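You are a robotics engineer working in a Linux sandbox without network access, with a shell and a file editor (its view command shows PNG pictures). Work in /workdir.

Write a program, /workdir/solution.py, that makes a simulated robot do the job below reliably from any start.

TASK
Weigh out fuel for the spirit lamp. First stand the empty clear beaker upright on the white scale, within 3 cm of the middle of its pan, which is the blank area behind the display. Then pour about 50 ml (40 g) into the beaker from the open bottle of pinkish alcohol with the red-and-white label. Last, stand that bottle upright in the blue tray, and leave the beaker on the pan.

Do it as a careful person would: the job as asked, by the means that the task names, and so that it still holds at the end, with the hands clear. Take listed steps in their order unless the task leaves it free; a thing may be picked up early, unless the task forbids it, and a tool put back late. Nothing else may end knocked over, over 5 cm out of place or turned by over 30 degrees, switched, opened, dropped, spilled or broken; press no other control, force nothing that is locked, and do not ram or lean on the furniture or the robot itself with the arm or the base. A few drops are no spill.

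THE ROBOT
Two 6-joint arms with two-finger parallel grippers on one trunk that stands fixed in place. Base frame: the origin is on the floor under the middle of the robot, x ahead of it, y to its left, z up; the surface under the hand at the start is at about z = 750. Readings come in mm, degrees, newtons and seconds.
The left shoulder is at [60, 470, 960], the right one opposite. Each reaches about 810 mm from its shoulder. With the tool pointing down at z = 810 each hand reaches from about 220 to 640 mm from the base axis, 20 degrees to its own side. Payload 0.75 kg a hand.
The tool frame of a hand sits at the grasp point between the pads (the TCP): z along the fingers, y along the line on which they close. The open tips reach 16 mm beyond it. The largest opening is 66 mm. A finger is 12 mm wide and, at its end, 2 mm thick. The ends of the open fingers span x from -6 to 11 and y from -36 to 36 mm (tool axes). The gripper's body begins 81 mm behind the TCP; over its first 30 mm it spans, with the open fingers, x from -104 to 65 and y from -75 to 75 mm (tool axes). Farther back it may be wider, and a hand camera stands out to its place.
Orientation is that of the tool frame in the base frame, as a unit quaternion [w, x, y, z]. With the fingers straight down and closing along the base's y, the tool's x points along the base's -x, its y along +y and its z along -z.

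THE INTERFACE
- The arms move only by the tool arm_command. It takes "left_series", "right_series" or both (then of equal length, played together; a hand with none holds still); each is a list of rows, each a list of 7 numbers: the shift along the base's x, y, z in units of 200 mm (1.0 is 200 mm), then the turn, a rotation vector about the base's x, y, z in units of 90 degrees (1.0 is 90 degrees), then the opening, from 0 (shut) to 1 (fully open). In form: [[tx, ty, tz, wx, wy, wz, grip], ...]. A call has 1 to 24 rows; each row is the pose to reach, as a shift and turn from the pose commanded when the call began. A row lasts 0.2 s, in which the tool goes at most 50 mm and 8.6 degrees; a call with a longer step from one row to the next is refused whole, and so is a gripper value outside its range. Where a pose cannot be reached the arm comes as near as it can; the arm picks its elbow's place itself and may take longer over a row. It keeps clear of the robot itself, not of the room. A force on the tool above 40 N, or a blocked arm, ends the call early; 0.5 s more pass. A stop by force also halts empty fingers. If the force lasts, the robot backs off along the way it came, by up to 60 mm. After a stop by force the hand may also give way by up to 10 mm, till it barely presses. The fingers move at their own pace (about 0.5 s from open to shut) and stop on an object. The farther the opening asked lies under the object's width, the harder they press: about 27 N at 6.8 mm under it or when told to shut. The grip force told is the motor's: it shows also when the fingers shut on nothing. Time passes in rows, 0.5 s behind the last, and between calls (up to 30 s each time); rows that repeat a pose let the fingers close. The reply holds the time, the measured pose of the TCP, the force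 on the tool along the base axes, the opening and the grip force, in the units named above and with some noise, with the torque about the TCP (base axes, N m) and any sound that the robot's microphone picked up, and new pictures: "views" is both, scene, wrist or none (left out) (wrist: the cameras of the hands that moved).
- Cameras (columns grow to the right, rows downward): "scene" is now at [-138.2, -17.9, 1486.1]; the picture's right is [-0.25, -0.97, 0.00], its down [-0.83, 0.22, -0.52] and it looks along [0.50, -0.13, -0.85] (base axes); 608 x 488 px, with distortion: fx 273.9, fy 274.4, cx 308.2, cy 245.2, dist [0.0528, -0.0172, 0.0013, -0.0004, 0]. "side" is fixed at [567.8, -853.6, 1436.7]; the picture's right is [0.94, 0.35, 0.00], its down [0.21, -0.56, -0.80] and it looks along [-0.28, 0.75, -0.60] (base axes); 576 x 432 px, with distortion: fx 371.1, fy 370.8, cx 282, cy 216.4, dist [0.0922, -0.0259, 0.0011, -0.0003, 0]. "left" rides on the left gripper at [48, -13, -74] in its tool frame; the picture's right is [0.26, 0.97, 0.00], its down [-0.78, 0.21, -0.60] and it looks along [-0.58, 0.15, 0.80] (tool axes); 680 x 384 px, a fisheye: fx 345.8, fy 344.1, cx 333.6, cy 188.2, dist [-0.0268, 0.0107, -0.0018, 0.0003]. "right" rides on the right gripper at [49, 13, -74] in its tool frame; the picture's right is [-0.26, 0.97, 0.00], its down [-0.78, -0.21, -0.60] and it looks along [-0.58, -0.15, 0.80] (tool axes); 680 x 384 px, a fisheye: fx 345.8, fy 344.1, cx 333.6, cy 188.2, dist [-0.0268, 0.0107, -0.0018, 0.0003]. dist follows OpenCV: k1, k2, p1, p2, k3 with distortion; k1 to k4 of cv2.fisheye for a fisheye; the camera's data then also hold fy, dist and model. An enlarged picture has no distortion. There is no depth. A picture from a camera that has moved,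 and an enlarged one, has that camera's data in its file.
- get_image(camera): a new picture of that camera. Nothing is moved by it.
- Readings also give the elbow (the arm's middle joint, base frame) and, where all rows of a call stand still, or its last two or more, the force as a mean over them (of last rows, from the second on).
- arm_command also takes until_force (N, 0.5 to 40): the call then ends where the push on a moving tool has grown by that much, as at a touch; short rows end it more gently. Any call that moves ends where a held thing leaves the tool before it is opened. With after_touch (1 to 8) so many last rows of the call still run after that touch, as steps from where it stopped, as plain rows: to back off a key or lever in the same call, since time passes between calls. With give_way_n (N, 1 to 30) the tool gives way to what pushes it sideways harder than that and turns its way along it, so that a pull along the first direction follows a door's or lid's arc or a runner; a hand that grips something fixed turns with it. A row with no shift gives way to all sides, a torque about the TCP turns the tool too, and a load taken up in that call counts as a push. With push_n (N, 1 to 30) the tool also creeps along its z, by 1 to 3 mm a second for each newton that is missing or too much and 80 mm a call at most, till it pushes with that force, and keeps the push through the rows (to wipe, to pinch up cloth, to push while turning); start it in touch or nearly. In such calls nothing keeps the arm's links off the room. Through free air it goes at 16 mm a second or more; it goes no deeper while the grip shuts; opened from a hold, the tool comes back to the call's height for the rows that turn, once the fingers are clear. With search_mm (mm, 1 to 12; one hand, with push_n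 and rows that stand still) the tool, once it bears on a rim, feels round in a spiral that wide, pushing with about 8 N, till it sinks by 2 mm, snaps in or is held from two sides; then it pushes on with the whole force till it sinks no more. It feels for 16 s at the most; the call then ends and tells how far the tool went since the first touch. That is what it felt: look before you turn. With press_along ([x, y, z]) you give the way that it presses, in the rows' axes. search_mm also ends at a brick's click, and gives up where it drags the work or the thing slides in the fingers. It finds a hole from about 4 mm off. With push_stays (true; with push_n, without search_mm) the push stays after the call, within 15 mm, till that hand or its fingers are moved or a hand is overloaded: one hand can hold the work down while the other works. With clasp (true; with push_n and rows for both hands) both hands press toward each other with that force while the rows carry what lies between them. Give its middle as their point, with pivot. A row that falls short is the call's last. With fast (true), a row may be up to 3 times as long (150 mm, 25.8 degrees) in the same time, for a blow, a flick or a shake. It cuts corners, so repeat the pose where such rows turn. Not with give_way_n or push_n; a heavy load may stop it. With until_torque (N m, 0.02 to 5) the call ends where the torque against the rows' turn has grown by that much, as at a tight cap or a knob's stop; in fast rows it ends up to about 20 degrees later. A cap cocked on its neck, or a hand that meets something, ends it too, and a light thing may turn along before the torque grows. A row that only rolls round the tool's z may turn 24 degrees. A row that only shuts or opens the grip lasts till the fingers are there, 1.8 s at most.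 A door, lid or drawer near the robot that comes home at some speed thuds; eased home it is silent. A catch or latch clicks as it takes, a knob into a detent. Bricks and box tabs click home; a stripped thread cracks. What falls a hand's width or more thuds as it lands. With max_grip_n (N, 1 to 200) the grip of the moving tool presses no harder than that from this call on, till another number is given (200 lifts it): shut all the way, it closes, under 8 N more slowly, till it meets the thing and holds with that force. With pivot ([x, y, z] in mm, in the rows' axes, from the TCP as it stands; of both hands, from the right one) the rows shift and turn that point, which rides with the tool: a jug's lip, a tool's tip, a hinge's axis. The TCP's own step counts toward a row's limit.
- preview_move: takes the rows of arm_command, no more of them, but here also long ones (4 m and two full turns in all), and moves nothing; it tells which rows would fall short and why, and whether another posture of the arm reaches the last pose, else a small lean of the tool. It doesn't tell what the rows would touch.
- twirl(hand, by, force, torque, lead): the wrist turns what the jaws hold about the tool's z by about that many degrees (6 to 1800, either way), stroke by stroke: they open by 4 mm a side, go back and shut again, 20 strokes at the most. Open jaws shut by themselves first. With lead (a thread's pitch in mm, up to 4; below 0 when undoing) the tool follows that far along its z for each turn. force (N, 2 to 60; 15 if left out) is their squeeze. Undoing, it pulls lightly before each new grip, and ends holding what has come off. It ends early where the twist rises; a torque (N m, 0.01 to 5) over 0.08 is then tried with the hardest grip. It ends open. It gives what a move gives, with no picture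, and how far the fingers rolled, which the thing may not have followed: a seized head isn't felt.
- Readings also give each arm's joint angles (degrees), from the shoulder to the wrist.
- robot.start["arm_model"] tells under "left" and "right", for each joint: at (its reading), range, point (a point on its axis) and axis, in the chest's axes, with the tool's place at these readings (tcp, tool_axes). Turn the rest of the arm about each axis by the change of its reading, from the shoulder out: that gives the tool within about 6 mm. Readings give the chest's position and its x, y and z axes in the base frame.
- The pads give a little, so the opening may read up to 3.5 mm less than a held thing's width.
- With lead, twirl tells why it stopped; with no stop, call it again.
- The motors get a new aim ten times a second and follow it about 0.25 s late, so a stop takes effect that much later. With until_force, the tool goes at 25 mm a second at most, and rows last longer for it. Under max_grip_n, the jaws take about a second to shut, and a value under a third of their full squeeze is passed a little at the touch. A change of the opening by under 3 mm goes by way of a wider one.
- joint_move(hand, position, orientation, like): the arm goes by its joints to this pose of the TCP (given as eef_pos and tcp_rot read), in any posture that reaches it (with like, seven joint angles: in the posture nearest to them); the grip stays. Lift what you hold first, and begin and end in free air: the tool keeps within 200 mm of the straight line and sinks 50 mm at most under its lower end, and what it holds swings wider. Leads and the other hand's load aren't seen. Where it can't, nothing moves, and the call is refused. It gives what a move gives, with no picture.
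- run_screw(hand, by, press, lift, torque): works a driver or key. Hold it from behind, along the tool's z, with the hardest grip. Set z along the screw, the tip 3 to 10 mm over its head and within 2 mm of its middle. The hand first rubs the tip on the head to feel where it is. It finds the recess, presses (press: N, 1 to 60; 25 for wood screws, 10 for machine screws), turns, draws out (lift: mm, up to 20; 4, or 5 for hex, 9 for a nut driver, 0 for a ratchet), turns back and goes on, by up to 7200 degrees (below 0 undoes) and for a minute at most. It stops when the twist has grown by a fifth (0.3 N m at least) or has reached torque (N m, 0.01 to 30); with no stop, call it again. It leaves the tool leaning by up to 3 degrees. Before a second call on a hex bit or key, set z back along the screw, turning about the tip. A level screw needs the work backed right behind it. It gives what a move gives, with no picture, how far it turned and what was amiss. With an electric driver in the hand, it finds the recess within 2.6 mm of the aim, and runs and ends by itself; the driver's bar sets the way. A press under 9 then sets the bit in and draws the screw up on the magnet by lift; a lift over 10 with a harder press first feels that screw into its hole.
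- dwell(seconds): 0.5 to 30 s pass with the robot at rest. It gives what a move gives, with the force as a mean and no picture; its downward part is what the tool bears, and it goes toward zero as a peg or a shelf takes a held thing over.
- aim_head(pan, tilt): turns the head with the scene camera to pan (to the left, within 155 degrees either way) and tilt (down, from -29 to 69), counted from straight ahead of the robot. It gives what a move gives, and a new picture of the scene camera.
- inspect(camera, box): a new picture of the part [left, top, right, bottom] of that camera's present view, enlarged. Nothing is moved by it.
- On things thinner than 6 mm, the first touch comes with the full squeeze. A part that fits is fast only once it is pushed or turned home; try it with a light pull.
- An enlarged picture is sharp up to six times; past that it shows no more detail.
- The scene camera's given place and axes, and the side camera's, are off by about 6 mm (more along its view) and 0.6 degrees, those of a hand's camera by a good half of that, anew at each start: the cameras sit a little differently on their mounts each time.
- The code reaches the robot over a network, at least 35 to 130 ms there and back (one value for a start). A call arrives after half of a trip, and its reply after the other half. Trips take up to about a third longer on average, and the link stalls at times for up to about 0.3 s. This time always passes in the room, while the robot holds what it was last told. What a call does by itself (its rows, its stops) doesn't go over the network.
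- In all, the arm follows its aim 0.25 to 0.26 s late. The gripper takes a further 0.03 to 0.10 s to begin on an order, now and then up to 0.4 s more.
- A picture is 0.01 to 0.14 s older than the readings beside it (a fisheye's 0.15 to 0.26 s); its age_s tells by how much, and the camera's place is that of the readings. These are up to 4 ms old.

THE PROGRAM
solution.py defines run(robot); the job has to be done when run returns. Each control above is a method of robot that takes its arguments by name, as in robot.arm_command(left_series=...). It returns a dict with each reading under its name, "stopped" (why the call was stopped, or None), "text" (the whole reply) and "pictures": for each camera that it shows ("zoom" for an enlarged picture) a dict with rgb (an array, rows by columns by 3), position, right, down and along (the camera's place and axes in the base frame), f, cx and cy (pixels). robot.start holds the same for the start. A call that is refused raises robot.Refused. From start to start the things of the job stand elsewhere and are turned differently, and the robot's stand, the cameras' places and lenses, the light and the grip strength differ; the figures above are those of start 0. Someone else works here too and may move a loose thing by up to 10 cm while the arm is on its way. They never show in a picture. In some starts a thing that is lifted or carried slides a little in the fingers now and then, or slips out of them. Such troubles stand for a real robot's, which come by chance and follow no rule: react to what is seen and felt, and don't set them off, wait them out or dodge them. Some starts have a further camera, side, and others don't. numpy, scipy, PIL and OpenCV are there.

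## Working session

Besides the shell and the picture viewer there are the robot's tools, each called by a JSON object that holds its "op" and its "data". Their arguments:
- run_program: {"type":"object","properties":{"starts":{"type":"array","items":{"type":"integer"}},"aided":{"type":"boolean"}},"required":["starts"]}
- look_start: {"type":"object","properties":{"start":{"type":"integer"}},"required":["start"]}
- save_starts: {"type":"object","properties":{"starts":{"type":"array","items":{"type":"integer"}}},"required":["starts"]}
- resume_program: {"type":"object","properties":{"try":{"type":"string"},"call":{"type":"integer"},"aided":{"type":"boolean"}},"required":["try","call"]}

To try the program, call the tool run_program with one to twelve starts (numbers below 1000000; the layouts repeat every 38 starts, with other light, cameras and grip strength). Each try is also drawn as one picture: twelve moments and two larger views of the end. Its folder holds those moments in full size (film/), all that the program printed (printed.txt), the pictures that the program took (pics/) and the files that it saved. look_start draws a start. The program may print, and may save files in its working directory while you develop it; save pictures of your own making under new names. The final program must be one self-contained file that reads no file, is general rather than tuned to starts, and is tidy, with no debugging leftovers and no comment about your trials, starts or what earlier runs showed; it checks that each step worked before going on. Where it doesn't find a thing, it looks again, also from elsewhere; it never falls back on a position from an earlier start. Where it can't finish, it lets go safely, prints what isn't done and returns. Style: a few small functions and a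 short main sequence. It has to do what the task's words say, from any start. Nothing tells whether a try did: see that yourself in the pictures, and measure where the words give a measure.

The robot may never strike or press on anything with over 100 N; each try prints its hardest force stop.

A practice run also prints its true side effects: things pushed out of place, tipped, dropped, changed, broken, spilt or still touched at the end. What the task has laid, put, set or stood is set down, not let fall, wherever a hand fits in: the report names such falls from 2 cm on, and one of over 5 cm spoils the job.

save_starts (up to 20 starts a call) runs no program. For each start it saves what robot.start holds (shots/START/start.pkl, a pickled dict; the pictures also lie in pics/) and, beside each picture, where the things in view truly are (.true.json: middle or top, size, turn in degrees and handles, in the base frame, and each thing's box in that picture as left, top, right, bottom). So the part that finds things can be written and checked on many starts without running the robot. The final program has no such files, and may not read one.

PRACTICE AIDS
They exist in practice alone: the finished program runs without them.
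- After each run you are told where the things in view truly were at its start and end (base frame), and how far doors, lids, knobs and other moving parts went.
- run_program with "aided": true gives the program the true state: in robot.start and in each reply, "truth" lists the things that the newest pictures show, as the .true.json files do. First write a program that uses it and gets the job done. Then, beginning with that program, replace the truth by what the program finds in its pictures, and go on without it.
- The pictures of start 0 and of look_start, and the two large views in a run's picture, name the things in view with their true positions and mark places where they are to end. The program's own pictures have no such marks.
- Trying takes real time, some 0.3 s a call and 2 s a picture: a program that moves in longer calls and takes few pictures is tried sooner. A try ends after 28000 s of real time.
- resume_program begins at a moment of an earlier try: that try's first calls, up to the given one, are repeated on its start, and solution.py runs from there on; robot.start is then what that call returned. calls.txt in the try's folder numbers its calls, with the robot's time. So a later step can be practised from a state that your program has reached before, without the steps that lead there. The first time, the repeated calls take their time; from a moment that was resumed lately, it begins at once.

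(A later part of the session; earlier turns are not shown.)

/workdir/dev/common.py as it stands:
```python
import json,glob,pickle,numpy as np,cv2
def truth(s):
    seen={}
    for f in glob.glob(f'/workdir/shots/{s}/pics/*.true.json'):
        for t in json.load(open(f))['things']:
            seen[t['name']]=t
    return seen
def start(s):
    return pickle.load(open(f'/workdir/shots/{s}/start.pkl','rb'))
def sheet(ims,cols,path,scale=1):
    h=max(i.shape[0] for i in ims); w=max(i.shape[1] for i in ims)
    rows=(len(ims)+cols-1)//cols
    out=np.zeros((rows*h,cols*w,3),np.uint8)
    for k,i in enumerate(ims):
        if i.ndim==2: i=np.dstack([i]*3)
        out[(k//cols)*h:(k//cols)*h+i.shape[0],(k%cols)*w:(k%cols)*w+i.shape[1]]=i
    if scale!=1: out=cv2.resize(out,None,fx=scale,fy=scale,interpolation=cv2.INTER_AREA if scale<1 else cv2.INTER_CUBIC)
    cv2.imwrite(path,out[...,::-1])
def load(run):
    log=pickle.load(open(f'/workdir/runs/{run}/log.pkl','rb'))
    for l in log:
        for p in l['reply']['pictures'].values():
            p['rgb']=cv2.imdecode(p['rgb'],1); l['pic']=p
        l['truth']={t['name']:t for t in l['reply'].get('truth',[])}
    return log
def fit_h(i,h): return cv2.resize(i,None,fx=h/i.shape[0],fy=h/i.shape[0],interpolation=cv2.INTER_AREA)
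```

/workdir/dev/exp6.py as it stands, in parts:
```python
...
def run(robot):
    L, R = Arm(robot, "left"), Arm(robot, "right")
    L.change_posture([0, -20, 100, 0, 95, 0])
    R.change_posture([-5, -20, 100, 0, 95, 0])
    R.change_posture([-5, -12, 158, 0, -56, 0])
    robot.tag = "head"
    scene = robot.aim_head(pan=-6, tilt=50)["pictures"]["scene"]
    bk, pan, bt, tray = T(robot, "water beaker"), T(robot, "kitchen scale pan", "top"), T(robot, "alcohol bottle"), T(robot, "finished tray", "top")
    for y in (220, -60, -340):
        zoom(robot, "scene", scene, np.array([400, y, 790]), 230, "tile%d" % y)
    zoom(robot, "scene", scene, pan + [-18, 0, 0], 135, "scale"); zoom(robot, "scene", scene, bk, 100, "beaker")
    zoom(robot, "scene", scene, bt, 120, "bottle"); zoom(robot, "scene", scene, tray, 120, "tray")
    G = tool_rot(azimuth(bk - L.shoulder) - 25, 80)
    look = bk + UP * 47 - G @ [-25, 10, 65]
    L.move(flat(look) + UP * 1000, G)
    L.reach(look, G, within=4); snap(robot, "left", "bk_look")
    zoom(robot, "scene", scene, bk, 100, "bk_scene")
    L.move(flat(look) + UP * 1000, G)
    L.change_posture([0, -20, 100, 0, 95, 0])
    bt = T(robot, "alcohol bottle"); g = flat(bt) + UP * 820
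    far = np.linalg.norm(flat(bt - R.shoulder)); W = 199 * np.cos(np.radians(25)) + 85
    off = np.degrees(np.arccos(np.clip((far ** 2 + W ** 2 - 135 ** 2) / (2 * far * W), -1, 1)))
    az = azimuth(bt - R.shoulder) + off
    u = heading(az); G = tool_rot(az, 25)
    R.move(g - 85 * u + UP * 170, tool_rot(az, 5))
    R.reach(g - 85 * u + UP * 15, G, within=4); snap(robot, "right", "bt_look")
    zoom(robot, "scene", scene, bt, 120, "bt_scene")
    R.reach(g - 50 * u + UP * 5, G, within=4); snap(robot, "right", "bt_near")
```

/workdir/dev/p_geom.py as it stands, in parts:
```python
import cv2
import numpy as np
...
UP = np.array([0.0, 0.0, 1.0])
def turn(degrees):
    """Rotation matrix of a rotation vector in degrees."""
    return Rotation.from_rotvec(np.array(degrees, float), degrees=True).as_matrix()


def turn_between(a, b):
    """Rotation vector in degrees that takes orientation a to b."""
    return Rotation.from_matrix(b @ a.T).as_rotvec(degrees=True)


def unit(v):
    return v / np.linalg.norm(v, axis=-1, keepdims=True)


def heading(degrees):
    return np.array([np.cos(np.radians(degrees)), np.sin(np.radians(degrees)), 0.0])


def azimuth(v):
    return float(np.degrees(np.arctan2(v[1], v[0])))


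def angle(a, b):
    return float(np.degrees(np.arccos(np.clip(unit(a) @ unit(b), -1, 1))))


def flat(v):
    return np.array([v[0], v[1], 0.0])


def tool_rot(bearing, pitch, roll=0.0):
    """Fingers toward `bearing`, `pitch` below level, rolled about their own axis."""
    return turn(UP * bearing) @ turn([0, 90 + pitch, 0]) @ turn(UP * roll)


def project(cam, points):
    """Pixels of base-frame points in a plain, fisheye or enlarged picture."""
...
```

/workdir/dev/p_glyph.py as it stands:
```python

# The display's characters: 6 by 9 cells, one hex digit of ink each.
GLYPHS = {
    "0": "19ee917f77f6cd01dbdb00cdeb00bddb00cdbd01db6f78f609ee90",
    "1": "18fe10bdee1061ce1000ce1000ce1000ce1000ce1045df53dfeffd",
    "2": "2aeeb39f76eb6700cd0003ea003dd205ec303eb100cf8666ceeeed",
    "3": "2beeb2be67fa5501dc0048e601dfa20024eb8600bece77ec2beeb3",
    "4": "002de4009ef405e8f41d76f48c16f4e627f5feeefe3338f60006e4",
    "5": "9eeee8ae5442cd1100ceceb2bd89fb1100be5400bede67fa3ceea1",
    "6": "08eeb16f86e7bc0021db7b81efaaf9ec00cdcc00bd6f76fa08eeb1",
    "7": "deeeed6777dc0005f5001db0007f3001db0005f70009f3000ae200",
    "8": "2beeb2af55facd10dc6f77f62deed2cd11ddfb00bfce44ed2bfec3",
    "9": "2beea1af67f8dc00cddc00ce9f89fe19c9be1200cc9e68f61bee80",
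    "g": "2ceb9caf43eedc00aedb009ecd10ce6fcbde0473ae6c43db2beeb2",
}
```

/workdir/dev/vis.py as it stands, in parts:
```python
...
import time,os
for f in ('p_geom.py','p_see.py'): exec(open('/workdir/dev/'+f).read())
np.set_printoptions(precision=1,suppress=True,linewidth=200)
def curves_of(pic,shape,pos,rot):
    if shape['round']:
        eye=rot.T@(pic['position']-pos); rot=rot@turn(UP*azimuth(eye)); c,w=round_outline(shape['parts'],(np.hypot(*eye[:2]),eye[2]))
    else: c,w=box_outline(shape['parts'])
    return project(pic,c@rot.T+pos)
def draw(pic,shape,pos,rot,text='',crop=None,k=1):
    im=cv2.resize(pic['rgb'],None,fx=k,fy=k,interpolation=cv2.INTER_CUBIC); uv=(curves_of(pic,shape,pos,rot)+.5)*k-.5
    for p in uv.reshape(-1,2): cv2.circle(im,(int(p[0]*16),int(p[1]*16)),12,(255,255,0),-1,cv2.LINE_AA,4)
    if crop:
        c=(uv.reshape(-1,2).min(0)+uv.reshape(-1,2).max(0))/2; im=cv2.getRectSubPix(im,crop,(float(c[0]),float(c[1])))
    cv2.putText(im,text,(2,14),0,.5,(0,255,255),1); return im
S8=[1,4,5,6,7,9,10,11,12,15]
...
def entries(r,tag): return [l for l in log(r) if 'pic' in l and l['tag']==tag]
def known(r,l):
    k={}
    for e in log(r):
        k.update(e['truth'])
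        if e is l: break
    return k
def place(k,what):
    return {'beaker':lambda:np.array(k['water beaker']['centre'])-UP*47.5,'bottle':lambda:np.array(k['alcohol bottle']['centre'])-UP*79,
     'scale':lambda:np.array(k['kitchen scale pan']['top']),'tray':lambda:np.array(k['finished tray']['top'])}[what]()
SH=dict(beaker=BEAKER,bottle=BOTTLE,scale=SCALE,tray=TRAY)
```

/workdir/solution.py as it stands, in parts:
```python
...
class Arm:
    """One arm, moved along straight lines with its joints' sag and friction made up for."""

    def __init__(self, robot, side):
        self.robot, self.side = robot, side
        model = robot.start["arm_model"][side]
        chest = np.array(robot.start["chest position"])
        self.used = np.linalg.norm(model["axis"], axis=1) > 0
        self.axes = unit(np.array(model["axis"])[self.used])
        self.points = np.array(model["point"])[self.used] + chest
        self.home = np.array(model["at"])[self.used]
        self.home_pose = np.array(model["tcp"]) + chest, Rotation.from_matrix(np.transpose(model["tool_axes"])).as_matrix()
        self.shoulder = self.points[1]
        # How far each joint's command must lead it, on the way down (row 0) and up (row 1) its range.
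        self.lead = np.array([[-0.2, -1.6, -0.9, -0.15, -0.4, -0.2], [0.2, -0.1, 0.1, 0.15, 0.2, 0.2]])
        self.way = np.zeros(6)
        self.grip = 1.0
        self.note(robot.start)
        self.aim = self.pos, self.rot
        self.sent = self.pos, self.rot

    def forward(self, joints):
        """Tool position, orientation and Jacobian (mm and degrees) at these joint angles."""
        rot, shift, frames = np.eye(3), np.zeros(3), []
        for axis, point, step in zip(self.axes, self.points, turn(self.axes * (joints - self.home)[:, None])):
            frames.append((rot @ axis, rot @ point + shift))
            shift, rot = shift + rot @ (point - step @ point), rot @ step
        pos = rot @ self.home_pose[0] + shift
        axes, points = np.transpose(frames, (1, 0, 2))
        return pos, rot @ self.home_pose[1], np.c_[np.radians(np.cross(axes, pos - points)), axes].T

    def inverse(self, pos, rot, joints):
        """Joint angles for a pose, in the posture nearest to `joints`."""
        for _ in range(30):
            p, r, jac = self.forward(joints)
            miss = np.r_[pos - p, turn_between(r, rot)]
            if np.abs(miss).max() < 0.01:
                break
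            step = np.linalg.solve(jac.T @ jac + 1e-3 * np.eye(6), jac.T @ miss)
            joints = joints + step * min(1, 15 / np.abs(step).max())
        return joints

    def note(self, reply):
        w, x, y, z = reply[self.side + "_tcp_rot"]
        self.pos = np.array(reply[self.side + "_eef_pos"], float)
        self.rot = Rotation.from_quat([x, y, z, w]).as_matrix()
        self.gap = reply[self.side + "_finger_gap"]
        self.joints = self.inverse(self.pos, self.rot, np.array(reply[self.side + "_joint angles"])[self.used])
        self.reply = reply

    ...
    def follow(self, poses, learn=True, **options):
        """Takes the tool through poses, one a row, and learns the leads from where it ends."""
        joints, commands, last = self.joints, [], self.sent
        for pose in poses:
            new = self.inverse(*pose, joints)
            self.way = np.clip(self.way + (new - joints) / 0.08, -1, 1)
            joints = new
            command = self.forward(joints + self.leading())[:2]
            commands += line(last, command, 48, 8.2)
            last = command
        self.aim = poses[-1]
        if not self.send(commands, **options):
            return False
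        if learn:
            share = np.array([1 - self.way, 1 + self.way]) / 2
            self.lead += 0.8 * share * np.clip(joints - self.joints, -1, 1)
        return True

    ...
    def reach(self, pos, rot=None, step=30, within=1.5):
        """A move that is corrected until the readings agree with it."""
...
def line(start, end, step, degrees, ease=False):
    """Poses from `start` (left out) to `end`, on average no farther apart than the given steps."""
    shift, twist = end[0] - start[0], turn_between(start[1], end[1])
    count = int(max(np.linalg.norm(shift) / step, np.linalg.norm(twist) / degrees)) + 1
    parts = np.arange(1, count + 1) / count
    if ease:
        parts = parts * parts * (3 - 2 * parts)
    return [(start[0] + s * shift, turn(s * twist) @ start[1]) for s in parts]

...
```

```bash
cd /workdir/dev && cat > p_things.py <<'EOF'

TABLE, PAN_TOP, TRAY_FLOOR = 750.0, 768.0, 754.0
GRAMS = 40
PARK = {"left": [0, -20, 100, 0, 95, 0], "right": [-5, -20, 100, 0, 95, 0]}
LEVEL_PARK = [-5, -12, 158, 0, -56, 0]

# What a curve of an outline should lie on in a picture.
EDGE, BLUE_LINE, RED_LINE, BLUE, WHITE = np.eye(5)

# Round things: curves as (kind, (height, radius) from, to, weight), about the middle of the foot.
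BEAKER = SimpleNamespace(name="beaker", rests=TABLE, middle=48, size=60, yaw=0, least=0.42, round=[
    ("ring", (95, 35.9), (95, 35.9), 2 * EDGE), ("ring", (2, 28.6), (2, 28.6), EDGE), ("sides", (4, 30.1), (92, 35.6), EDGE)])
BOTTLE = SimpleNamespace(name="bottle", rests=TABLE, middle=80, size=85, yaw=0, least=0.3, round=[
    ("ring", (157, 10.8), (157, 10.8), EDGE / 3), ("ring", (141, 12.5), (141, 12.5), BLUE_LINE),
    ("ring", (140, 14), (140, 14), EDGE / 2), ("sides", (113, 23.8), (128, 16), EDGE / 3),
    ("sides", (101, 27.9), (107, 26.7), EDGE / 3), ("ring", (91.5, 28.7), (91.5, 28.7), EDGE / 2),
    ("ring", (85.7, 28.7), (85.7, 28.7), EDGE / 2), ("front", (85.7, 28.7), (85.7, 28.7), 2 * RED_LINE),
    ("sides", (31, 28.7), (91, 28.7), EDGE), ("front", (30.3, 28.7), (30.3, 28.7), EDGE), ("front", (1, 27.5), (1, 27.5), EDGE / 2)])
# Boxy things: level rectangles as (middle, half sizes, corner, weight), about the middle of the pan or floor.
SCALE = SimpleNamespace(name="scale", rests=PAN_TOP, middle=0, size=115, yaw=25, least=0.55, round=None, boxes=[
    ((-19, 0, 0), (110.8, 84.9), 18, 2 * EDGE), ((-103, 0, 0), (12, 30), 1, EDGE), ((-5, 0, 0), (75, 70), 10, WHITE)])
TRAY = SimpleNamespace(name="tray", rests=TRAY_FLOOR, middle=15, size=95, yaw=90, least=0.55, round=None, boxes=[
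    ((0, 0, 26), (79.4, 54.3), 10, 2 * EDGE), ((0, 0, 26), (72, 47), 10, BLUE)])
EOF
cat > p_see.py <<'EOF'


def blur(image, sigma):
    return cv2.GaussianBlur(image, (0, 0), sigma)


def clues(picture):
    """Per pixel: the direction of lines and edges (two layers), then the four colour clues."""
    rgb = blur(picture["rgb"].astype("f4"), 0.8)
    dy, dx = np.gradient(np.sqrt(rgb + 4), axis=(0, 1))
    xx, yy, xy = (blur((a * b).sum(-1), 1.0) for a, b in ((dx, dx), (dy, dy), (dx, dy)))
    level = 2 * blur(xx + yy, 3.0) + 3 * np.percentile(xx + yy, 35) + 1e-4
    r, g, b = np.moveaxis(rgb / (rgb.mean(-1, keepdims=True) + 15), -1, 0)
    blue, red = b - (r + g) / 2, r - g
    colours = [(blue - blur(blue, 7)) / 0.2, (red - blur(red, 7)) / 0.2, (blue - 0.15) / 0.2, (rgb.min(-1) - 110) / 50]
    return np.dstack([(xx - yy) / level, 2 * xy / level] + [np.clip(c, -0.3, 1) for c in colours])


def round_outline(parts, distance, height):
    """Curves and weights of a round thing, for a camera at that distance along its x and that height."""
    s = np.linspace(0, 1, 17)
    for kind, (h0, r0), (h1, r1), weight in parts:
        limb = np.arccos(np.clip((r0 + (r1 - r0) * (height - h0) / max(h1 - h0, 1)) / distance, -0.9, 0.9))
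        spans = {"ring": [(-1.57, 1.57), (1.57, 4.71)], "front": [(-0.9 * limb, 0.9 * limb)], "sides": [(limb, limb), (-limb, -limb)]}
        for a0, a1 in spans[kind]:
            a, r = a0 + s * (a1 - a0), r0 + s * (r1 - r0)
            yield np.c_[r * np.cos(a), r * np.sin(a), h0 + s * (h1 - h0)], weight


def box_outline(parts):
    """Curves and weights of the straight stretches of level rectangles."""
    for middle, (a, b), corner, weight in parts:
        for sign in (-1, 1):
            yield middle + np.linspace([sign * a, corner - b, 0], [sign * a, b - corner, 0], 17), weight
            yield middle + np.linspace([corner - a, sign * b, 0], [a - corner, sign * b, 0], 17), weight


def match(picture, layers, thing, poses, frame):
    """How well a thing's outline fits the picture at each pose: x, y, z and a turn away from `frame`."""
    rots = turn(poses[:, 3:]) @ frame
    if thing.round:
        eye = np.einsum("nji,nj->ni", rots, picture["position"] - poses[:, :3])
        rots = rots @ turn(UP * np.degrees(np.arctan2(eye[:, 1:2], eye[:, :1])))
        outline = round_outline(thing.round, np.hypot(eye[:, 0], eye[:, 1]).mean(), eye[:, 2].mean())
    else:
        outline = box_outline(thing.boxes)
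    curves, weights = map(np.array, zip(*outline))
    points = curves.reshape(-1, 3) @ rots.transpose(0, 2, 1) + poses[:, None, :3]
    pixels = project(picture, points).astype("f4").reshape(len(poses), len(curves), -1, 2)
    middles = ((pixels[:, :, 1:] + pixels[:, :, :-1]) / 2).reshape(len(poses), -1, 2)
    seen = cv2.remap(layers, middles, None, cv2.INTER_LINEAR).reshape(len(poses), len(curves), -1, 6)
    tx, ty = np.moveaxis(np.diff(pixels, axis=2), -1, 0)
    seen[..., 1] = (seen[..., 0] * (ty * ty - tx * tx) - seen[..., 1] * 2 * tx * ty) / (tx * tx + ty * ty + 1e-6)
    return (seen[..., 1:].mean(2) * weights).sum((1, 2)) / weights.sum()


def fit(picture, thing, place, spread, frame=np.eye(3)):
    """The thing's best pose and its score, within `spread` (mm, degrees) of a guess; a random search that narrows."""
    rng = np.random.default_rng(0)
    sharp = clues(picture)
    soft = blur(sharp, 3.0)
    pixel = np.linalg.norm(place - picture["position"]) / picture["f"]
    spread, guess = np.array(spread, float), np.r_[place, 0, 0, 0]
    poses = guess + rng.uniform(-1, 1, (16000, 6)) * spread
    scores = np.concatenate([match(picture, soft, thing, part, frame) for part in np.split(poses, 32)])
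    results = []
    for _ in range(4):
        best, cover = poses[np.argmax(scores)], np.diag(np.minimum(spread, [5 * pixel] * 3 + [4] * 3) ** 2)
        scores[np.linalg.norm(poses[:, :3] - best[:3], axis=1) < 10 * pixel] = -1
        for layers in [soft] * 6 + [sharp] * 10:
            cloud = rng.multivariate_normal(best, cover, 200)
            score = match(picture, layers, thing, cloud, frame) - 0.01 * (np.maximum(np.abs(cloud - guess) - spread, 0) ** 2).sum(1)
            top = cloud[np.argsort(score)[-20:]]
            best, cover = top.mean(0), 0.3 * cover + (top - best).T @ (top - best) / len(top)
        results.append(SimpleNamespace(pos=best[:3], rot=turn(best[3:]) @ frame, score=match(picture, sharp, thing, best[None], frame)[0]))
    return max(results, key=lambda result: result.score)
EOF
sed -i 's/^import cv2/from types import SimpleNamespace\n\nimport cv2/; /from scipy import ndimage/d; /least_squares/d' p_geom.py
python3 - <<'EOF'
s=open('/workdir/dev/vis.py').read()
s=s.replace("('p_geom.py','p_see.py')","('p_geom.py','p_things.py','p_glyph.py','p_see.py','p_read.py')")
a=s.index('def curves_of'); b=s.index('def draw')
s=s[:a]+'''def curves_of(pic,shape,pos,rot):
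    if shape.round:
        eye=rot.T@(pic['position']-pos); rot=rot@turn(UP*azimuth(eye)); o=round_outline(shape.round,np.hypot(*eye[:2]),eye[2])
    else: o=box_outline(shape.boxes)
    return project(pic,np.array([c for c,w in o])@rot.T+pos)
'''+s[b:]
open('/workdir/dev/vis.py','w').write(s)
EOF
cat > t7.py <<'EOF'
from vis import *
import sys
for what in sys.argv[1:]:
  for s in S8:
    r='008_start%d'%s; out=[]
    for y in (220,-60,-340):
        l=entries(r,'tile%d'%y)[0]; p=place(known(r,entries(r,'tray')[0]),what)
        f=fit(l['pic'],SH[what],np.array([420,y,p[2]]),[220,170,0,0,0,SH[what].yaw])
        out.append('%s%s %.2f'%('in ' if abs(p[1]-y)<170 else '   ','HIT ' if np.linalg.norm(f.pos-p)<30 else 'miss',f.score))
    print(what,s,' | '.join(out))
EOF
(python3 t7.py scale > o1 & python3 t7.py tray > o2; wait); paste o1 o2
```

```text
scale 1    miss 0.20 | in HIT  1.04 |    miss 0.27	tray 1    miss 0.30 |    miss 0.30 | in HIT  0.92
scale 4    miss 0.37 | in HIT  0.99 |    miss 0.14	tray 4    miss 0.29 |    miss 0.30 | in HIT  0.89
scale 5 in HIT  1.06 | in HIT  1.05 |    miss 0.11	tray 5    miss 0.30 | in HIT  0.90 | in HIT  0.89
scale 6    miss 0.35 | in HIT  1.08 |    miss 0.13	tray 6    miss 0.23 |    miss 0.28 | in HIT  0.91
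scale 7    miss 0.24 | in HIT  1.06 |    miss 0.24	tray 7    miss 0.27 |    miss 0.32 | in HIT  0.91
scale 9    miss 0.32 | in HIT  0.99 |    miss 0.37	tray 9    miss 0.25 |    miss 0.31 | in HIT  0.88
scale 10    miss 0.24 | in HIT  0.97 |    miss 0.37	tray 10    miss 0.26 |    miss 0.31 | in HIT  0.95
scale 11    miss 0.26 | in HIT  0.88 |    miss 0.24	tray 11    miss 0.31 |    miss 0.29 | in HIT  0.87
scale 12    miss 0.33 | in HIT  0.97 |    miss 0.35	tray 12    miss 0.28 |    miss 0.20 | in HIT  0.98
scale 15    miss 0.35 | in HIT  0.70 |    miss 0.24	tray 15    miss 0.25 |    miss 0.18 | in HIT  0.83
```

```bash
cd /workdir/dev && cat >> p_geom.py <<'EOF'
EOF
python3 - <<'EOF'
s=open('p_geom.py').read()
if 'def leaning' not in s:
    s=s.replace('def tool_rot','''def leaning(a, b):
    """The shortest turn that takes direction a to b."""
    return turn(np.cross(a, b) / max(np.linalg.norm(np.cross(a, b)), 1e-9) * angle(a, b))


def tool_rot''')
open('p_geom.py','w').write(s)
EOF
cat > p_arm.py <<'EOF'


class Trouble(Exception):
    """A step did not go as it should."""


def line(start, end, step, degrees, ease=False):
    """Poses from `start` (left out) to `end`, on average no farther apart than the given steps."""
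    shift, twist = end[0] - start[0], turn_between(start[1], end[1])
    count = int(max(np.linalg.norm(shift) / step, np.linalg.norm(twist) / degrees)) + 1
    parts = np.arange(1, count + 1) / count
    if ease:
        parts = parts * parts * (3 - 2 * parts)
    return [(start[0] + s * shift, turn(s * twist) @ start[1]) for s in parts]


class Arm:
    """One arm, moved along straight lines with its joints' sag and friction made up for."""

    def __init__(self, robot, side):
        self.robot, self.side = robot, side
        model = robot.start["arm_model"][side]
        chest = np.array(robot.start["chest position"])
        self.used = np.linalg.norm(model["axis"], axis=1) > 0
        self.axes = unit(np.array(model["axis"])[self.used])
        self.points = np.array(model["point"])[self.used] + chest
        self.home = np.array(model["at"])[self.used]
        self.home_pose = np.array(model["tcp"]) + chest, Rotation.from_matrix(np.transpose(model["tool_axes"])).as_matrix()
        self.shoulder = self.points[1]
        # How far each joint's command must lead it while its angle falls (row 0) and rises (row 1).
        self.lead = np.array([[-0.2, -0.7, -0.9, -0.15, -0.4, -0.2], [0.2, -0.1, 0.1, 0.15, 0.2, 0.2]])
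        self.way = np.zeros(6)
        self.grip = 1.0
        self.bias = np.zeros(3)  # the hand's place as read, less its place as the scene camera sees it
        self.held = None
        self.note(robot.start)
        self.aim = self.sent = self.pos, self.rot

    def forward(self, joints):
        """Tool position, orientation and Jacobian (mm and degrees) at these joint angles."""
        rot, shift, frames = np.eye(3), np.zeros(3), []
        for axis, point, step in zip(self.axes, self.points, turn(self.axes * (joints - self.home)[:, None])):
            frames.append((rot @ axis, rot @ point + shift))
            shift, rot = shift + rot @ (point - step @ point), rot @ step
        pos = rot @ self.home_pose[0] + shift
        axes, points = np.transpose(frames, (1, 0, 2))
        return pos, rot @ self.home_pose[1], np.c_[np.radians(np.cross(axes, pos - points)), axes].T

    def inverse(self, pos, rot, joints):
        """Joint angles for a pose, in the posture nearest to `joints`."""
        for _ in range(30):
            p, r, jac = self.forward(joints)
            miss = np.r_[pos - p, turn_between(r, rot)]
            if np.abs(miss).max() < 0.01:
                break
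            step = np.linalg.solve(jac.T @ jac + 1e-3 * np.eye(6), jac.T @ miss)
            joints = joints + step * min(1, 15 / np.abs(step).max())
        return joints

    def note(self, reply):
        w, x, y, z = reply[self.side + "_tcp_rot"]
        self.pos = np.array(reply[self.side + "_eef_pos"], float)
        self.rot = Rotation.from_quat([x, y, z, w]).as_matrix()
        self.gap = reply[self.side + "_finger_gap"]
        self.joints = self.inverse(self.pos, self.rot, np.array(reply[self.side + "_joint angles"])[self.used])

    def shares(self):
        return np.array([1 - self.way, 1 + self.way]) / 2

    def command_for(self, joints, pos):
        """The pose to command so that the joints come to rest at these angles; the shoulder sags with reach."""
        lead = self.lead.copy()
        lead[0, 1] -= 0.0026 * np.linalg.norm(flat(pos - self.shoulder))
        return self.forward(joints + (lead * self.shares()).sum(0))[:2]

    def rows(self, poses):
        rows = [np.r_[(p - self.sent[0]) / 200, turn_between(self.sent[1], r) / 90, self.grip].tolist() for p, r in poses]
        return {self.side + "_series": rows}

    def can_follow(self, poses):
        return "fall short" not in self.robot.preview_move(**self.rows(poses))["text"]

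    def send(self, poses, **options):
        """Plays commanded poses as they are."""
        for first in range(0, len(poses), 20):
            part = poses[first:first + 20]
            reply = self.robot.arm_command(**self.rows(part), **options)
            self.note(reply)
            self.sent = part[-1]
            if reply["stopped"] or "out of reach" in reply["text"] or np.linalg.norm(self.sent[0] - self.pos) > 60:
                self.aim, self.sent = (self.pos, self.rot), self.command_for(self.joints, self.pos)
                raise Trouble(f"the {self.side} arm stopped: {reply['stopped'] or 'out of reach'}")

    def follow(self, poses, learn=True):
        """Takes the tool through poses, one a row, and learns the leads from where it ends."""
        joints, commands = self.joints, [self.sent]
        for pos, rot in poses:
            last, joints = joints, self.inverse(pos, rot, joints)
            self.way = np.clip(self.way + (joints - last) / 0.08, -1, 1)
            commands += line(commands[-1], self.command_for(joints, pos), 48, 8.2)
        self.aim = poses[-1]
        self.send(commands[1:])
        if learn:
            self.lead += 0.8 * self.shares() * np.clip(joints - self.joints, -1, 1)

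    def move(self, pos, rot=None, step=30, within=np.inf):
        """An eased straight move of about `step` mm a row, corrected until the readings are `within` mm of it."""
        self.follow(line(self.aim, (pos, self.aim[1] if rot is None else rot), step, 5, ease=True))
        for _ in range(4):
            if np.linalg.norm((pos - self.pos) * [1, 1, 0.6]) < within:
                break
            self.follow([self.aim])

    def change_posture(self, joints):
        pos, rot, _ = self.forward(np.array(joints, float))
        like = np.zeros(len(self.used))
        like[self.used] = joints
        self.note(self.robot.joint_move(hand=self.side, position=pos.tolist(), like=like.tolist(),
                                        orientation=np.roll(Rotation.from_matrix(rot).as_quat(), 1).tolist()))
        self.aim = self.sent = pos, rot

    def set_grip(self, opening, **options):
        self.grip = opening
        self.send([self.sent] * 2, **options)
EOF
cat > p_job.py <<'EOF'


class Bench:
    """Where the things stand and what the scale shows, as seen by the cameras that overlook the table."""

    def __init__(self, robot):
        self.robot, self.last, self.shift, self.tare = robot, {}, np.zeros(3), None
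        self.cameras = dict(robot.start["pictures"])
        self.turn_head(*HEAD_AIMS[0])
        self.shift = self.locate(SCALE).slide  # the scale's known size tells the camera's true distance
        self.last[SCALE.name].slide = np.zeros(3)

    def turn_head(self, pan, tilt):
        self.cameras.update(self.robot.aim_head(pan=pan, tilt=tilt)["pictures"])

    def zoom(self, point, half, camera="scene"):
        """An enlarged picture of what lies within `half` mm of a point."""
        whole = self.cameras[camera]
        size = half * whole["f"] / np.linalg.norm(point - whole["position"]) * np.array([1.25, 1])
        middle = np.clip(project(whole, point), size, whole["rgb"].shape[1::-1] - size)
        box = np.r_[middle - size, middle + size].round().astype(int).tolist()
        picture = self.robot.inspect(camera=camera, box=box)["pictures"]["zoom"]
        return dict(picture, position=picture["position"] + self.shift * (camera == "scene"))

    def spot(self, thing, near, within, camera="scene"):
        """The thing standing upright within so many mm of `near`, else None."""
        picture = self.zoom(near + UP * thing.middle, thing.size + within, camera)
        found = fit(picture, thing, near, [within, within, 22, 0, 0, thing.yaw])
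        if found.score < thing.least:
            return None
        scale = self.last.get(SCALE.name)
        on_pan = scale and np.all(np.abs((found.pos - scale.pos) @ scale.rot)[:2] < [90, 80])
        ray = found.pos - picture["position"]
        found.slide = ray * ((PAN_TOP if on_pan else thing.rests) - found.pos[2]) / ray[2]
        found.pos = found.pos + found.slide
        return found

    def search(self, thing, camera):
        places = [(self.last[thing.name].pos, 120)] if thing.name in self.last else []
        for near, within in places + [(np.array([x, y, thing.rests]), 170) for x, y in SEARCH_AREAS]:
            found = self.spot(thing, near, within, camera)
            found = found and self.spot(thing, found.pos, 25, camera)
            if found:
                return found

    def locate(self, thing):
        """The thing's present place; looks from other viewpoints too before it gives up."""
        found = self.search(thing, "scene")
        for aim in HEAD_AIMS[::-1]:
            if not found:
                self.turn_head(*aim)
                found = self.search(thing, "scene")
        if not found and "side" in self.cameras:
            found = self.search(thing, "side")
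        if not found:
            raise Trouble(f"the {thing.name} is not to be seen standing upright")
        self.last[thing.name] = found
        return found

    def glance(self):
        """Grams on the display, or None."""
        scale = self.last[SCALE.name]
        return read_display(self.zoom(scale.pos + [-45, 0, 45], 100), scale.pos, scale.rot)

    def weigh(self):
        for _ in range(2):
            grams = self.glance()
            if grams is not None:
                return grams
        raise Trouble("the display can't be read")


def hand_look(arm, thing, pos, rot, within, tilt):
    """The thing's pose by the hand's camera, in the frame of the arm's readings."""
    for _ in range(2):
        picture = arm.robot.get_image(camera=arm.side)["pictures"][arm.side]
        found = fit(picture, thing, pos, [within] * 3 + [tilt] * 3, rot)
        if found.score > 0.8 * thing.least:
            return found
    raise Trouble(f"the {thing.name} is not where the {arm.side} hand expects it")


def take_hold(arm, thing, seen, **options):
    """Shuts the fingers on the thing, lifts it and checks how it hangs."""
    arm.set_grip(0, **options)
    arm.held = SimpleNamespace(thing=thing, pos=(seen.pos - arm.pos) @ arm.rot, rot=arm.rot.T @ seen.rot, taken=(seen.pos, arm.aim[1]))
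    check_hold(arm)
    arm.move(arm.aim[0] + UP * 50, step=10, within=5)
    check_hold(arm)


def holding(arm):
    return arm.held and arm.held.thing.gap[0] < arm.gap < arm.held.thing.gap[1]


def check_hold(arm):
    """Measures anew where the held thing sits in the fingers."""
    held = arm.held
    if not holding(arm):
        raise Trouble(f"the {held.thing.name} is not in the fingers")
    seen = hand_look(arm, held.thing, arm.pos + arm.rot @ held.pos, arm.rot @ held.rot, 25, 12)
    held.pos, held.rot = (seen.pos - arm.pos) @ arm.rot, arm.rot.T @ seen.rot


def standing_pose(arm, foot, rot):
    """The tool pose, turned about as `rot`, at which the held thing is upright with its foot at `foot`."""
    rot = leaning(rot @ arm.held.rot[:, 2], UP) @ rot
    return foot - rot @ arm.held.pos, rot


def set_down(arm, landed=lambda: False):
    """Lowers the held thing until it has landed or the hand stays behind its aim, and lets go."""
    arm.move(arm.aim[0] - UP * 10, step=4)
    lags = []
    for _ in range(25):
        lags.append(arm.pos[2] - arm.aim[0][2])
        if landed() or lags[-1] - min(lags) > 7:
            arm.held = None
            return arm.set_grip(1.0)
        arm.follow([(arm.aim[0] - UP * 3, arm.aim[1])], learn=False)
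    raise Trouble(f"the {arm.held.thing.name} finds nothing to stand on")


def withdraw(arm):
    """Puts back what the hand still holds, backs off and parks."""
    if holding(arm):
        foot, rot = arm.held.taken
        arm.move(*standing_pose(arm, arm.pos + arm.rot @ arm.held.pos + UP * 30, arm.aim[1]))
        arm.move(*standing_pose(arm, foot + UP * 70, rot))
        arm.move(arm.aim[0] - UP * 40, step=10)
        set_down(arm)
    arm.held = None
    if arm.grip < 1:
        arm.set_grip(1.0)
    if arm.pos[2] < 960:
        arm.move(arm.aim[0] - 70 * arm.aim[1][:, 2] + UP * 20, step=10)
        arm.move(flat(arm.aim[0]) + UP * 1020)
    arm.change_posture(PARK[arm.side])


def pitch_toward(arm, place):
    """The steepest pitch at which the tool reaches a place."""
    return np.interp(np.linalg.norm(flat(place - arm.shoulder)), [540, 640, 705, 760], [80, 66, 50, 30])


def pick_beaker(bench, arm):
    """Pinches the beaker's wall just under the rim; the beaker is too wide for the fingers to span."""
    pan, foot = bench.last[SCALE.name].pos, bench.locate(BEAKER).pos
    bearing = min(azimuth(pan - arm.shoulder), azimuth(foot - arm.shoulder)) - 20
    rot = tool_rot(bearing, pitch_toward(arm, foot))
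    lookout = foot + UP * 95 - rot @ [-25, 10, 65]
    arm.move(flat(lookout) + UP * 1000, rot)
    arm.move(lookout, within=5)
    seen = hand_look(arm, BEAKER, foot, np.eye(3), 35, 7)
    rot = tool_rot(bearing, min(pitch_toward(arm, foot), pitch_toward(arm, pan), 75))
    side, lean = -rot[:, 1], leaning(UP, seen.rot[:, 2])
    rot = lean @ turn(np.cross(UP, side) * 4) @ rot

    def pinch(seen):
        return seen.pos + seen.rot[:, 2] * 84 + lean @ side * 34

    arm.grip = 0.75
    arm.move(pinch(seen) - 30 * rot[:, 2] + UP * 35, rot)
    arm.move(pinch(seen) + UP * 8, step=12, within=4)
    seen = hand_look(arm, BEAKER, seen.pos, seen.rot, 20, 5)
    arm.move(pinch(seen), step=5, within=2.5)
    arm.bias = seen.pos - foot
    take_hold(arm, BEAKER, seen, max_grip_n=20)


def beaker_on_pan(bench):
    pan = bench.locate(SCALE).pos
    return np.linalg.norm(bench.locate(BEAKER).pos - pan) < 22


def place_beaker(bench, arm):
    pan = bench.locate(SCALE).pos
    for _ in range(3):
        arm.move(*standing_pose(arm, pan + arm.bias + UP * 32, arm.aim[1]), within=4)
        check_hold(arm)
        aimed, pan = pan, bench.locate(SCALE).pos
        if np.linalg.norm(flat(arm.pos + arm.rot @ arm.held.pos - arm.bias - pan)) < 8:
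            break
    empty = bench.weigh()
    set_down(arm, lambda: (bench.glance() or 0) > empty + 3)
    withdraw(arm)


def bottle_approach(arm, grip):
    """A grasp orientation and the way to it that keep the arm clear of the robot's body, with some margin."""
    def way(offset):
        bearing = azimuth(grip - arm.shoulder) + offset
        rot, lookout = tool_rot(bearing, 25), grip - 90 * heading(bearing) + UP * 20
        return [(flat(lookout) + UP * 1000, tool_rot(bearing, 15)), (lookout, rot), (grip - UP * 10, rot)]

    offsets = [offset for offset in range(5, 90, 10) if arm.can_follow(way(offset))]
    if not offsets:
        raise Trouble("the bottle is out of reach")
    return way(offsets[:2][-1])


def pick_bottle(bench, arm):
    """Grips the bottle from the side, round its label."""
    foot = bench.locate(BOTTLE).pos
    above, lookout, (_, rot) = bottle_approach(arm, foot + arm.bias + UP * 75)
    arm.move(*above)
    again = bench.spot(BOTTLE, foot, 25)
    if not again or np.linalg.norm(again.pos - foot) > 12:
        raise Trouble("the bottle has moved")
    arm.move(*lookout, within=5)
    seen = SimpleNamespace(pos=foot + arm.bias, rot=np.eye(3))
    for short, within, tilt, precision in ((52, 45, 7, 2), (0, 18, 5, np.inf)):
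        seen = hand_look(arm, BOTTLE, seen.pos, seen.rot, within, tilt)
        arm.bias = seen.pos - foot
        square = leaning(UP, seen.rot[:, 2]) @ rot
        ahead = np.cross(square[:, 1], seen.rot[:, 2])
        grip = seen.pos + seen.rot[:, 2] * 75
        arm.move(grip - ahead * max(short, 50), square, step=15, within=2)
    arm.move(grip, step=8)
    take_hold(arm, BOTTLE, seen)


def watch_bottle(bench, arm):
    """Sees where the held bottle truly is and corrects the arm's bias; gives the bottle's true axis."""
    check_hold(arm)
    foot, rot = arm.pos + arm.rot @ arm.held.pos, arm.rot @ arm.held.rot
    picture = bench.zoom(foot - arm.bias + 85 * rot[:, 2], 125)
    seen = fit(picture, BOTTLE, foot - arm.bias, [35, 35, 30, 7, 7, 7], rot)
    if seen.score < 0.75 * BOTTLE.least:
        raise Trouble("the bottle in the hand is hidden")
    arm.bias = foot - seen.pos + 100 * (rot[:, 2] - seen.rot[:, 2])
    return seen.rot[:, 2]


def pouring_pose(arm, rim, bearing, roll):
    """The tool pose at a roll on the way to the one at which the mouth hangs over the middle of the rim."""
    pouring = tool_rot(bearing, 25, -95)
    axis = pouring @ arm.held.rot[:, 2]
    mouth = rim + arm.bias - 10 * unit(flat(axis)) + UP * 55
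    pos = mouth - pouring @ arm.held.pos - 158 * axis
    return pos + UP * np.interp(roll, [0, 60], [50, 0]), tool_rot(bearing, 25, -roll)


def trickle(bench, arm, goal):
    """Rolls the bottle on in small steps, slowing the flow as the display nears `goal`, then tips it back."""
    pos, rot = arm.sent
    roll, flow, grams = 0.0, 0, bench.weigh()
    before = grams
    try:
        for _ in range(90):
            if goal - grams <= 0.5 * flow + 0.5 or roll > 45:
                break
            wanted = np.clip((goal - grams) / 5, 1, 4)
            roll += np.clip((2.5 * wanted - 1.5 * flow) / 5.5, 0, 0.9) if grams > before else 1.2
            arm.send([(pos, rot @ turn(-UP * roll))])
            flow = bench.weigh() - grams
            grams += flow
    finally:
        arm.send([(pos, rot @ turn(-UP * r)) for r in np.r_[np.arange(roll - 8, 0, -8), 0]])


def pour(bench, arm):
    rim = bench.last[BEAKER.name].pos + UP * 95
    bearing = azimuth(rim - arm.shoulder) + 12
    pos, rot = pouring_pose(arm, rim, bearing, 0)
    beside = pos - 125 * heading(bearing)
    arm.move(flat(beside) + UP * arm.aim[0][2], rot)
    arm.move(beside, within=5)
    watch_bottle(bench, arm)
    if not beaker_on_pan(bench):
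        raise Trouble("the beaker is off the middle of the pan")
    rim = bench.last[BEAKER.name].pos + UP * 95
    arm.move(*pouring_pose(arm, rim, bearing, 0))
    try:
        arm.follow([pouring_pose(arm, rim, bearing, roll) for roll in range(5, 66, 5)])
        for _ in range(3):
            tilt = angle(watch_bottle(bench, arm), UP)
            pose = pouring_pose(arm, rim, bearing, 65)
            if np.linalg.norm(pose[0] - arm.pos) < 6:
                break
            arm.move(*pose, step=8, within=3)
        arm.send([(arm.sent[0], arm.sent[1] @ turn(-UP * (70 - tilt) * share)) for share in (0.25, 0.5, 0.75, 1)])
        for _ in range(3):
            if bench.weigh() < bench.tare + GRAMS - 2:
                trickle(bench, arm, bench.tare + GRAMS)
                arm.robot.dwell(seconds=1)
    finally:
        arm.follow([pouring_pose(arm, rim, bearing, roll) for roll in range(70, -1, -5)])
        arm.move(arm.aim[0] - 125 * heading(bearing))


def place_bottle(bench, arm):
    tray = bench.last[TRAY.name].pos
    for _ in range(3):
        rot = tool_rot(azimuth(tray - arm.shoulder) + 35, 25)
        arm.move(*standing_pose(arm, tray + arm.bias + UP * 75, rot), within=5)
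        aimed, tray = tray, bench.locate(TRAY).pos
        if np.linalg.norm(tray - aimed) < 15:
            break
    for height in (55, 35):
        axis = watch_bottle(bench, arm)
        rot = leaning(axis, UP) @ arm.rot
        middle = tray + arm.bias + UP * (height + 100)
        arm.move(middle - rot @ (arm.held.pos + 100 * arm.held.rot[:, 2]), rot, step=8, within=3)
    set_down(arm)
    withdraw(arm)


def bottle_in_tray(bench):
    tray = bench.locate(TRAY)
    return np.all(np.abs((bench.locate(BOTTLE).pos - tray.pos) @ tray.rot)[:2] < [54, 29])


def next_step(bench, left, right):
    """Does the first step that isn't done; True once all are."""
    if not beaker_on_pan(bench):
        pick_beaker(bench, left)
        place_beaker(bench, left)
        return False
    if bench.tare is None:
        bench.tare = bench.weigh()
    short = bench.weigh() < bench.tare + GRAMS - 3
    if bottle_in_tray(bench) and not short:
        return True
    pick_bottle(bench, right)
    if short:
        pour(bench, right)
    place_bottle(bench, right)
    return False


def run(robot):
    left, right = Arm(robot, "left"), Arm(robot, "right")
    left.change_posture(PARK["left"])
    right.change_posture([-5, -20, 100, 0, 95, 0])
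    right.change_posture(PARK["right"])
    bench = Bench(robot)
    for _ in range(8):
        try:
            if next_step(bench, left, right):
                return print(f"Done: {bench.weigh() - bench.tare} g poured.")
        except Trouble as trouble:
            print(trouble)
            withdraw(left)
            withdraw(right)
    print("Not done.")
EOF
python3 - <<'EOF'
s=open('p_things.py').read()
s=s.replace('''PARK = {"left": [0, -20, 100, 0, 95, 0], "right": [-5, -20, 100, 0, 95, 0]}
LEVEL_PARK = [-5, -12, 158, 0, -56, 0]''','''PARK = {"left": [0, -20, 100, 0, 95, 0], "right": [-5, -12, 158, 0, -56, 0]}
HEAD_AIMS = [(-6, 50), (10, 62)]
SEARCH_AREAS = [(x, y) for x in (370, 560) for y in (-60, -360, 240)]''')
s=s.replace('least=0.42,','least=0.42, gap=(1.0, 14),').replace('least=0.3,','least=0.3, gap=(46, 62),')
open('p_things.py','w').write(s)
EOF
cat > p_rec.py <<'EOF'


# ---- development recorder
import pickle, time, sys, io
TRUE = dict(beaker=("water beaker", "centre", 47.5), bottle=("alcohol bottle", "centre", 79), scale=("kitchen scale pan", "top", 0), tray=("finished tray", "top", 0))
def _stack():
    who, stack = sys._getframe(2), []
    while who and who.f_code.co_name != "run":
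        stack.append(who.f_code.co_name); who = who.f_back
    return [s for s in stack[::-1] if s not in ("next_step", "follow", "send", "zoom", "search", "<lambda>", "<listcomp>")]
class Recorder:
    def __init__(self, robot):
        self.r, self.log, self.tag = robot, [], ""
        self.start, self.Refused, self.last = robot.start, robot.Refused, robot.start
        self.out = open("trace.txt", "w")
        self.known = {t["name"]: t for t in robot.start.get("truth", [])}
    def __getattr__(self, name):
        def call(**kw):
            stack = _stack()
            r = getattr(self.r, name)(**kw)
            self.last = r
            for t in r.get("truth", []):
                old = self.known.get(t["name"])
                key = "centre" if "centre" in t else "top"
                if old and np.linalg.norm(np.subtract(old[key], t[key])) > 1.9 and not (t["name"] == "water beaker" and "left_series" in kw or t["name"] == "alcohol bottle" and "right_series" in kw):
                    dbg("MOVED", t["name"], old[key], t[key], t.get("yaw"))
                self.known[t["name"]] = t
            keep = dict(r)
            keep["pictures"] = {k: dict(p) for k, p in r["pictures"].items()}
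            self.log.append(dict(n=len(self.log) + 1, call=name, args=kw, reply=keep, tag="/".join(stack), stack=stack))
            extra = [l for l in r["text"].split("\n") if ("hand" in l or not l.startswith(("left", "right", "chest", "head", "clock"))) and "cx and cy" not in l and name != "preview_move"]
            side = "left" if "left_series" in kw or kw.get("hand") == "left" else "right"
            tr = {t["name"]: t for t in r.get("truth", [])}.get("water beaker" if side == "left" else "alcohol bottle")
            if name in ("arm_command", "joint_move"):
                arm = ARMS[side]
                info = "%s %s off %s gap %s Fz %s" % (side[0], r[side + "_eef_pos"], np.array(r[side + "_eef_pos"]) - arm.aim[0], r[side + "_finger_gap"], r[side + "_ft_force"][2])
                if tr: info += " TRUE %s tilt %s foot %s" % (tr["centre"], tr["tilt"], tr["foot_top_z"][0])
            else:
                info = r["text"][:60] if name == "preview_move" else ""
            if name not in ("inspect", "get_image") or extra:
                print("#%d %s [%s] %s %s" % (len(self.log), r.get("clock", ""), "/".join(stack), info, extra or ""), file=self.out, flush=True)
            return r
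        return call
def dbg(*a):
    REC.out.write("     " + " ".join(map(str, a)) + "\n"); REC.out.flush()
np.set_printoptions(precision=1, suppress=True, linewidth=200)
_fit, _read, _init, ARMS = fit, read_display, Arm.__init__, {}
def _arm_init(self, robot, side):
    _init(self, robot, side); ARMS[side] = self
Arm.__init__ = _arm_init
def fit(picture, thing, place, spread, frame=np.eye(3)):
    f = _fit(picture, thing, place, spread, frame)
    name, key, h = TRUE[thing.name]
    t = REC.known.get(name)
    REC.log[-1]["fit"] = dict(thing=thing.name, place=place, spread=spread, frame=frame, pos=f.pos, rot=f.rot, score=f.score, position=picture["position"])
    dbg("#%d fit" % len(REC.log), "/".join(_stack()), thing.name, "%.2f" % f.score, f.pos, "tilt %.1f" % angle(f.rot[:, 2], UP), "err", t and f.pos + h * f.rot[:, 2] - t[key])
    return f
def read_display(*a):
    v = _read(*a); REC.log[-1]["grams"] = v; dbg("#%d grams" % len(REC.log), v); return v
_run = run
def run(robot):
    global REC
    REC = Recorder(robot)
    try:
        _run(REC)
    finally:
        for l in REC.log:
            for p in l["reply"]["pictures"].values():
                p["rgb"] = cv2.imencode(".png", p["rgb"])[1]
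        pickle.dump(REC.log, open("log.pkl", "wb"))
EOF
cat > build.sh <<'EOF'
cd /workdir/dev
cat p_geom.py p_things.py p_glyph.py p_see.py p_read.py p_arm.py p_job.py $1 > ../solution.py
python3 -m py_compile ../solution.py; rm -rf ../__pycache__
EOF
sh build.sh p_rec.py
```

```text
(no output)
```

{"op": "run_program", "data": {"starts": [6,7], "aided": true}}

```text
start 6: the program ran to its end; ended at 173 s after 206 calls; force stops 0; side effects: none; picture: runs/010_start6/film.png
truly, at the start (base frame, mm): water beaker middle [406.0, 188.0, 798.0], turned -169.0 degrees; kitchen scale pan top [368.0, -11.0, 768.0], turned -90.0 degrees; alcohol bottle middle [334.0, -189.0, 829.0], turned -121.0 degrees; finished tray top [570.0, -299.0, 754.0], turned -100.0 degrees; kitchen scale middle [350.0, -11.0, 759.0], turned -90.0 degrees; kitchen scale tare button middle [264.0, -66.0, 769.0], slid to -0.0 (shut 0.0, open 2.0); green mixing bowl middle [530.0, 99.0, 788.0], turned -90.0 degrees; plaster mixing spatula middle [583.0, -20.0, 755.0], turned -28.0 degrees
truly, at the end (base frame, mm): water beaker middle [373.0, -10.0, 816.0], turned -177.0 degrees; kitchen scale pan top [368.0, -11.0, 768.0], turned -90.0 degrees; alcohol bottle middle [571.0, -302.0, 833.0], turned -101.0 degrees; finished tray top [570.0, -299.0, 754.0], turned -100.0 degrees; yellow note middle [642.0, -632.0, 1027.0], turned -90.0 degrees; white plastic dish middle [655.0, -614.0, 1067.0], turned -90.0 degrees; black phone middle [663.0, -480.0, 829.0], turned -46.0 degrees; beige note middle [643.0, -747.0, 1012.0], turned -90.0 degrees; grey phone stand middle [659.0, -591.0, 766.0], turned -96.0 degrees; cream note middle [635.0, -828.0, 1012.0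], turned -90.0 degrees; blue job tray middle [570.0, -299.0, 765.0], turned -100.0 degrees; yellow study cast middle [737.0, -730.0, 1074.0], turned -100.0 degrees; bagged cast middle [701.0, -675.0, 796.0], turned 60.0 degrees; tooth case lid middle [650.0, -758.0, 780.0], turned to -0.0 degrees (shut 0.0, open 150.0); bagged cast middle [693.0, -684.0, 765.0], turned -70.0 degrees; pair of casts in bite middle [746.0, -536.0, 780.0], turned -14.0 degrees
truly, parts that move: kitchen scale tare button slides from 0 (shut) to 2 (open) mm: -0 at the start, -0 to -0 on the way, -0 at the end; tooth case lid turns from 0 (shut) to 150 (open) degrees: -0 at the start, -0 to -0 on the way, -0 at the end; articulator upper arm turns from 0 (shut) to 115 (open) degrees: -0 at the start, -0 to -0 on the way, -0 at the end
Done: 39 g poured.

start 7: the program ran to its end; ended at 182 s after 150 calls; force stops 0; side effects: none; picture: runs/010_start7/film.png
truly, at the start (base frame, mm): water beaker middle [488.0, 109.0, 798.0], turned 130.0 degrees; kitchen scale pan top [468.0, -91.0, 768.0], turned -90.0 degrees; alcohol bottle middle [343.0, -286.0, 829.0], turned -75.0 degrees; finished tray top [603.0, -403.0, 754.0], turned 178.0 degrees; kitchen scale tare button middle [364.0, -146.0, 769.0], slid to -0.0 (shut 0.0, open 2.0); kitchen scale middle [450.0, -91.0, 759.0], turned -90.0 degrees; green mixing bowl middle [630.0, 19.0, 788.0], turned -90.0 degrees
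truly, at the end (base frame, mm): water beaker middle [489.0, 111.0, 798.0], turned 128.0 degrees; kitchen scale pan top [468.0, -91.0, 768.0], turned -90.0 degrees; alcohol bottle middle [343.0, -286.0, 829.0], turned -75.0 degrees; finished tray top [603.0, -403.0, 754.0], turned 178.0 degrees; yellow note middle [742.0, -582.0, 1027.0], turned -90.0 degrees; blue job tray middle [603.0, -403.0, 765.0], turned 178.0 degrees; white plastic dish middle [755.0, -564.0, 1067.0], turned -90.0 degrees; beige note middle [743.0, -697.0, 1012.0], turned -90.0 degrees; black phone middle [763.0, -430.0, 829.0], turned -46.0 degrees; cream note middle [735.0, -778.0, 1012.0], turned -90.0 degrees; mint cast with wax rim middle [632.0, -788.0, 766.0], turned -88.0 degrees; grey phone stand middle [758.0, -541.0, 766.0], turned -96.0 degrees; kitchen scale tare button middle [364.0, -146.0, 769.0], slid to -0.0 (shut 0.0, open 2.0)
truly, parts that move: kitchen scale tare button slides from 0 (shut) to 2 (open) mm: -0 at the start, -0 to -0 on the way, -0 at the end; articulator upper arm turns from 0 (shut) to 115 (open) degrees: -0 at the start, -0 to -0 on the way, -0 at the end; top bench drawer unit drawer slides from 0 (shut) to 495 (open) mm: 0 at the start, 0 to 0 on the way, 0 at the end; second bench drawer unit drawer slides from 0 (shut) to 495 (open) mm: 0 at the start, 0 to 0 on the way, 0 at the end
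the beaker is not where the left hand expects it
the beaker is not where the left hand expects it
the beaker is not where the left hand expects it
the beaker is not where the left hand expects it
the beaker is not where the left hand expects it
the beaker is not where the left hand expects it
the beaker is not where the left hand expects it
the beaker is not where the left hand expects it
Not done.
```

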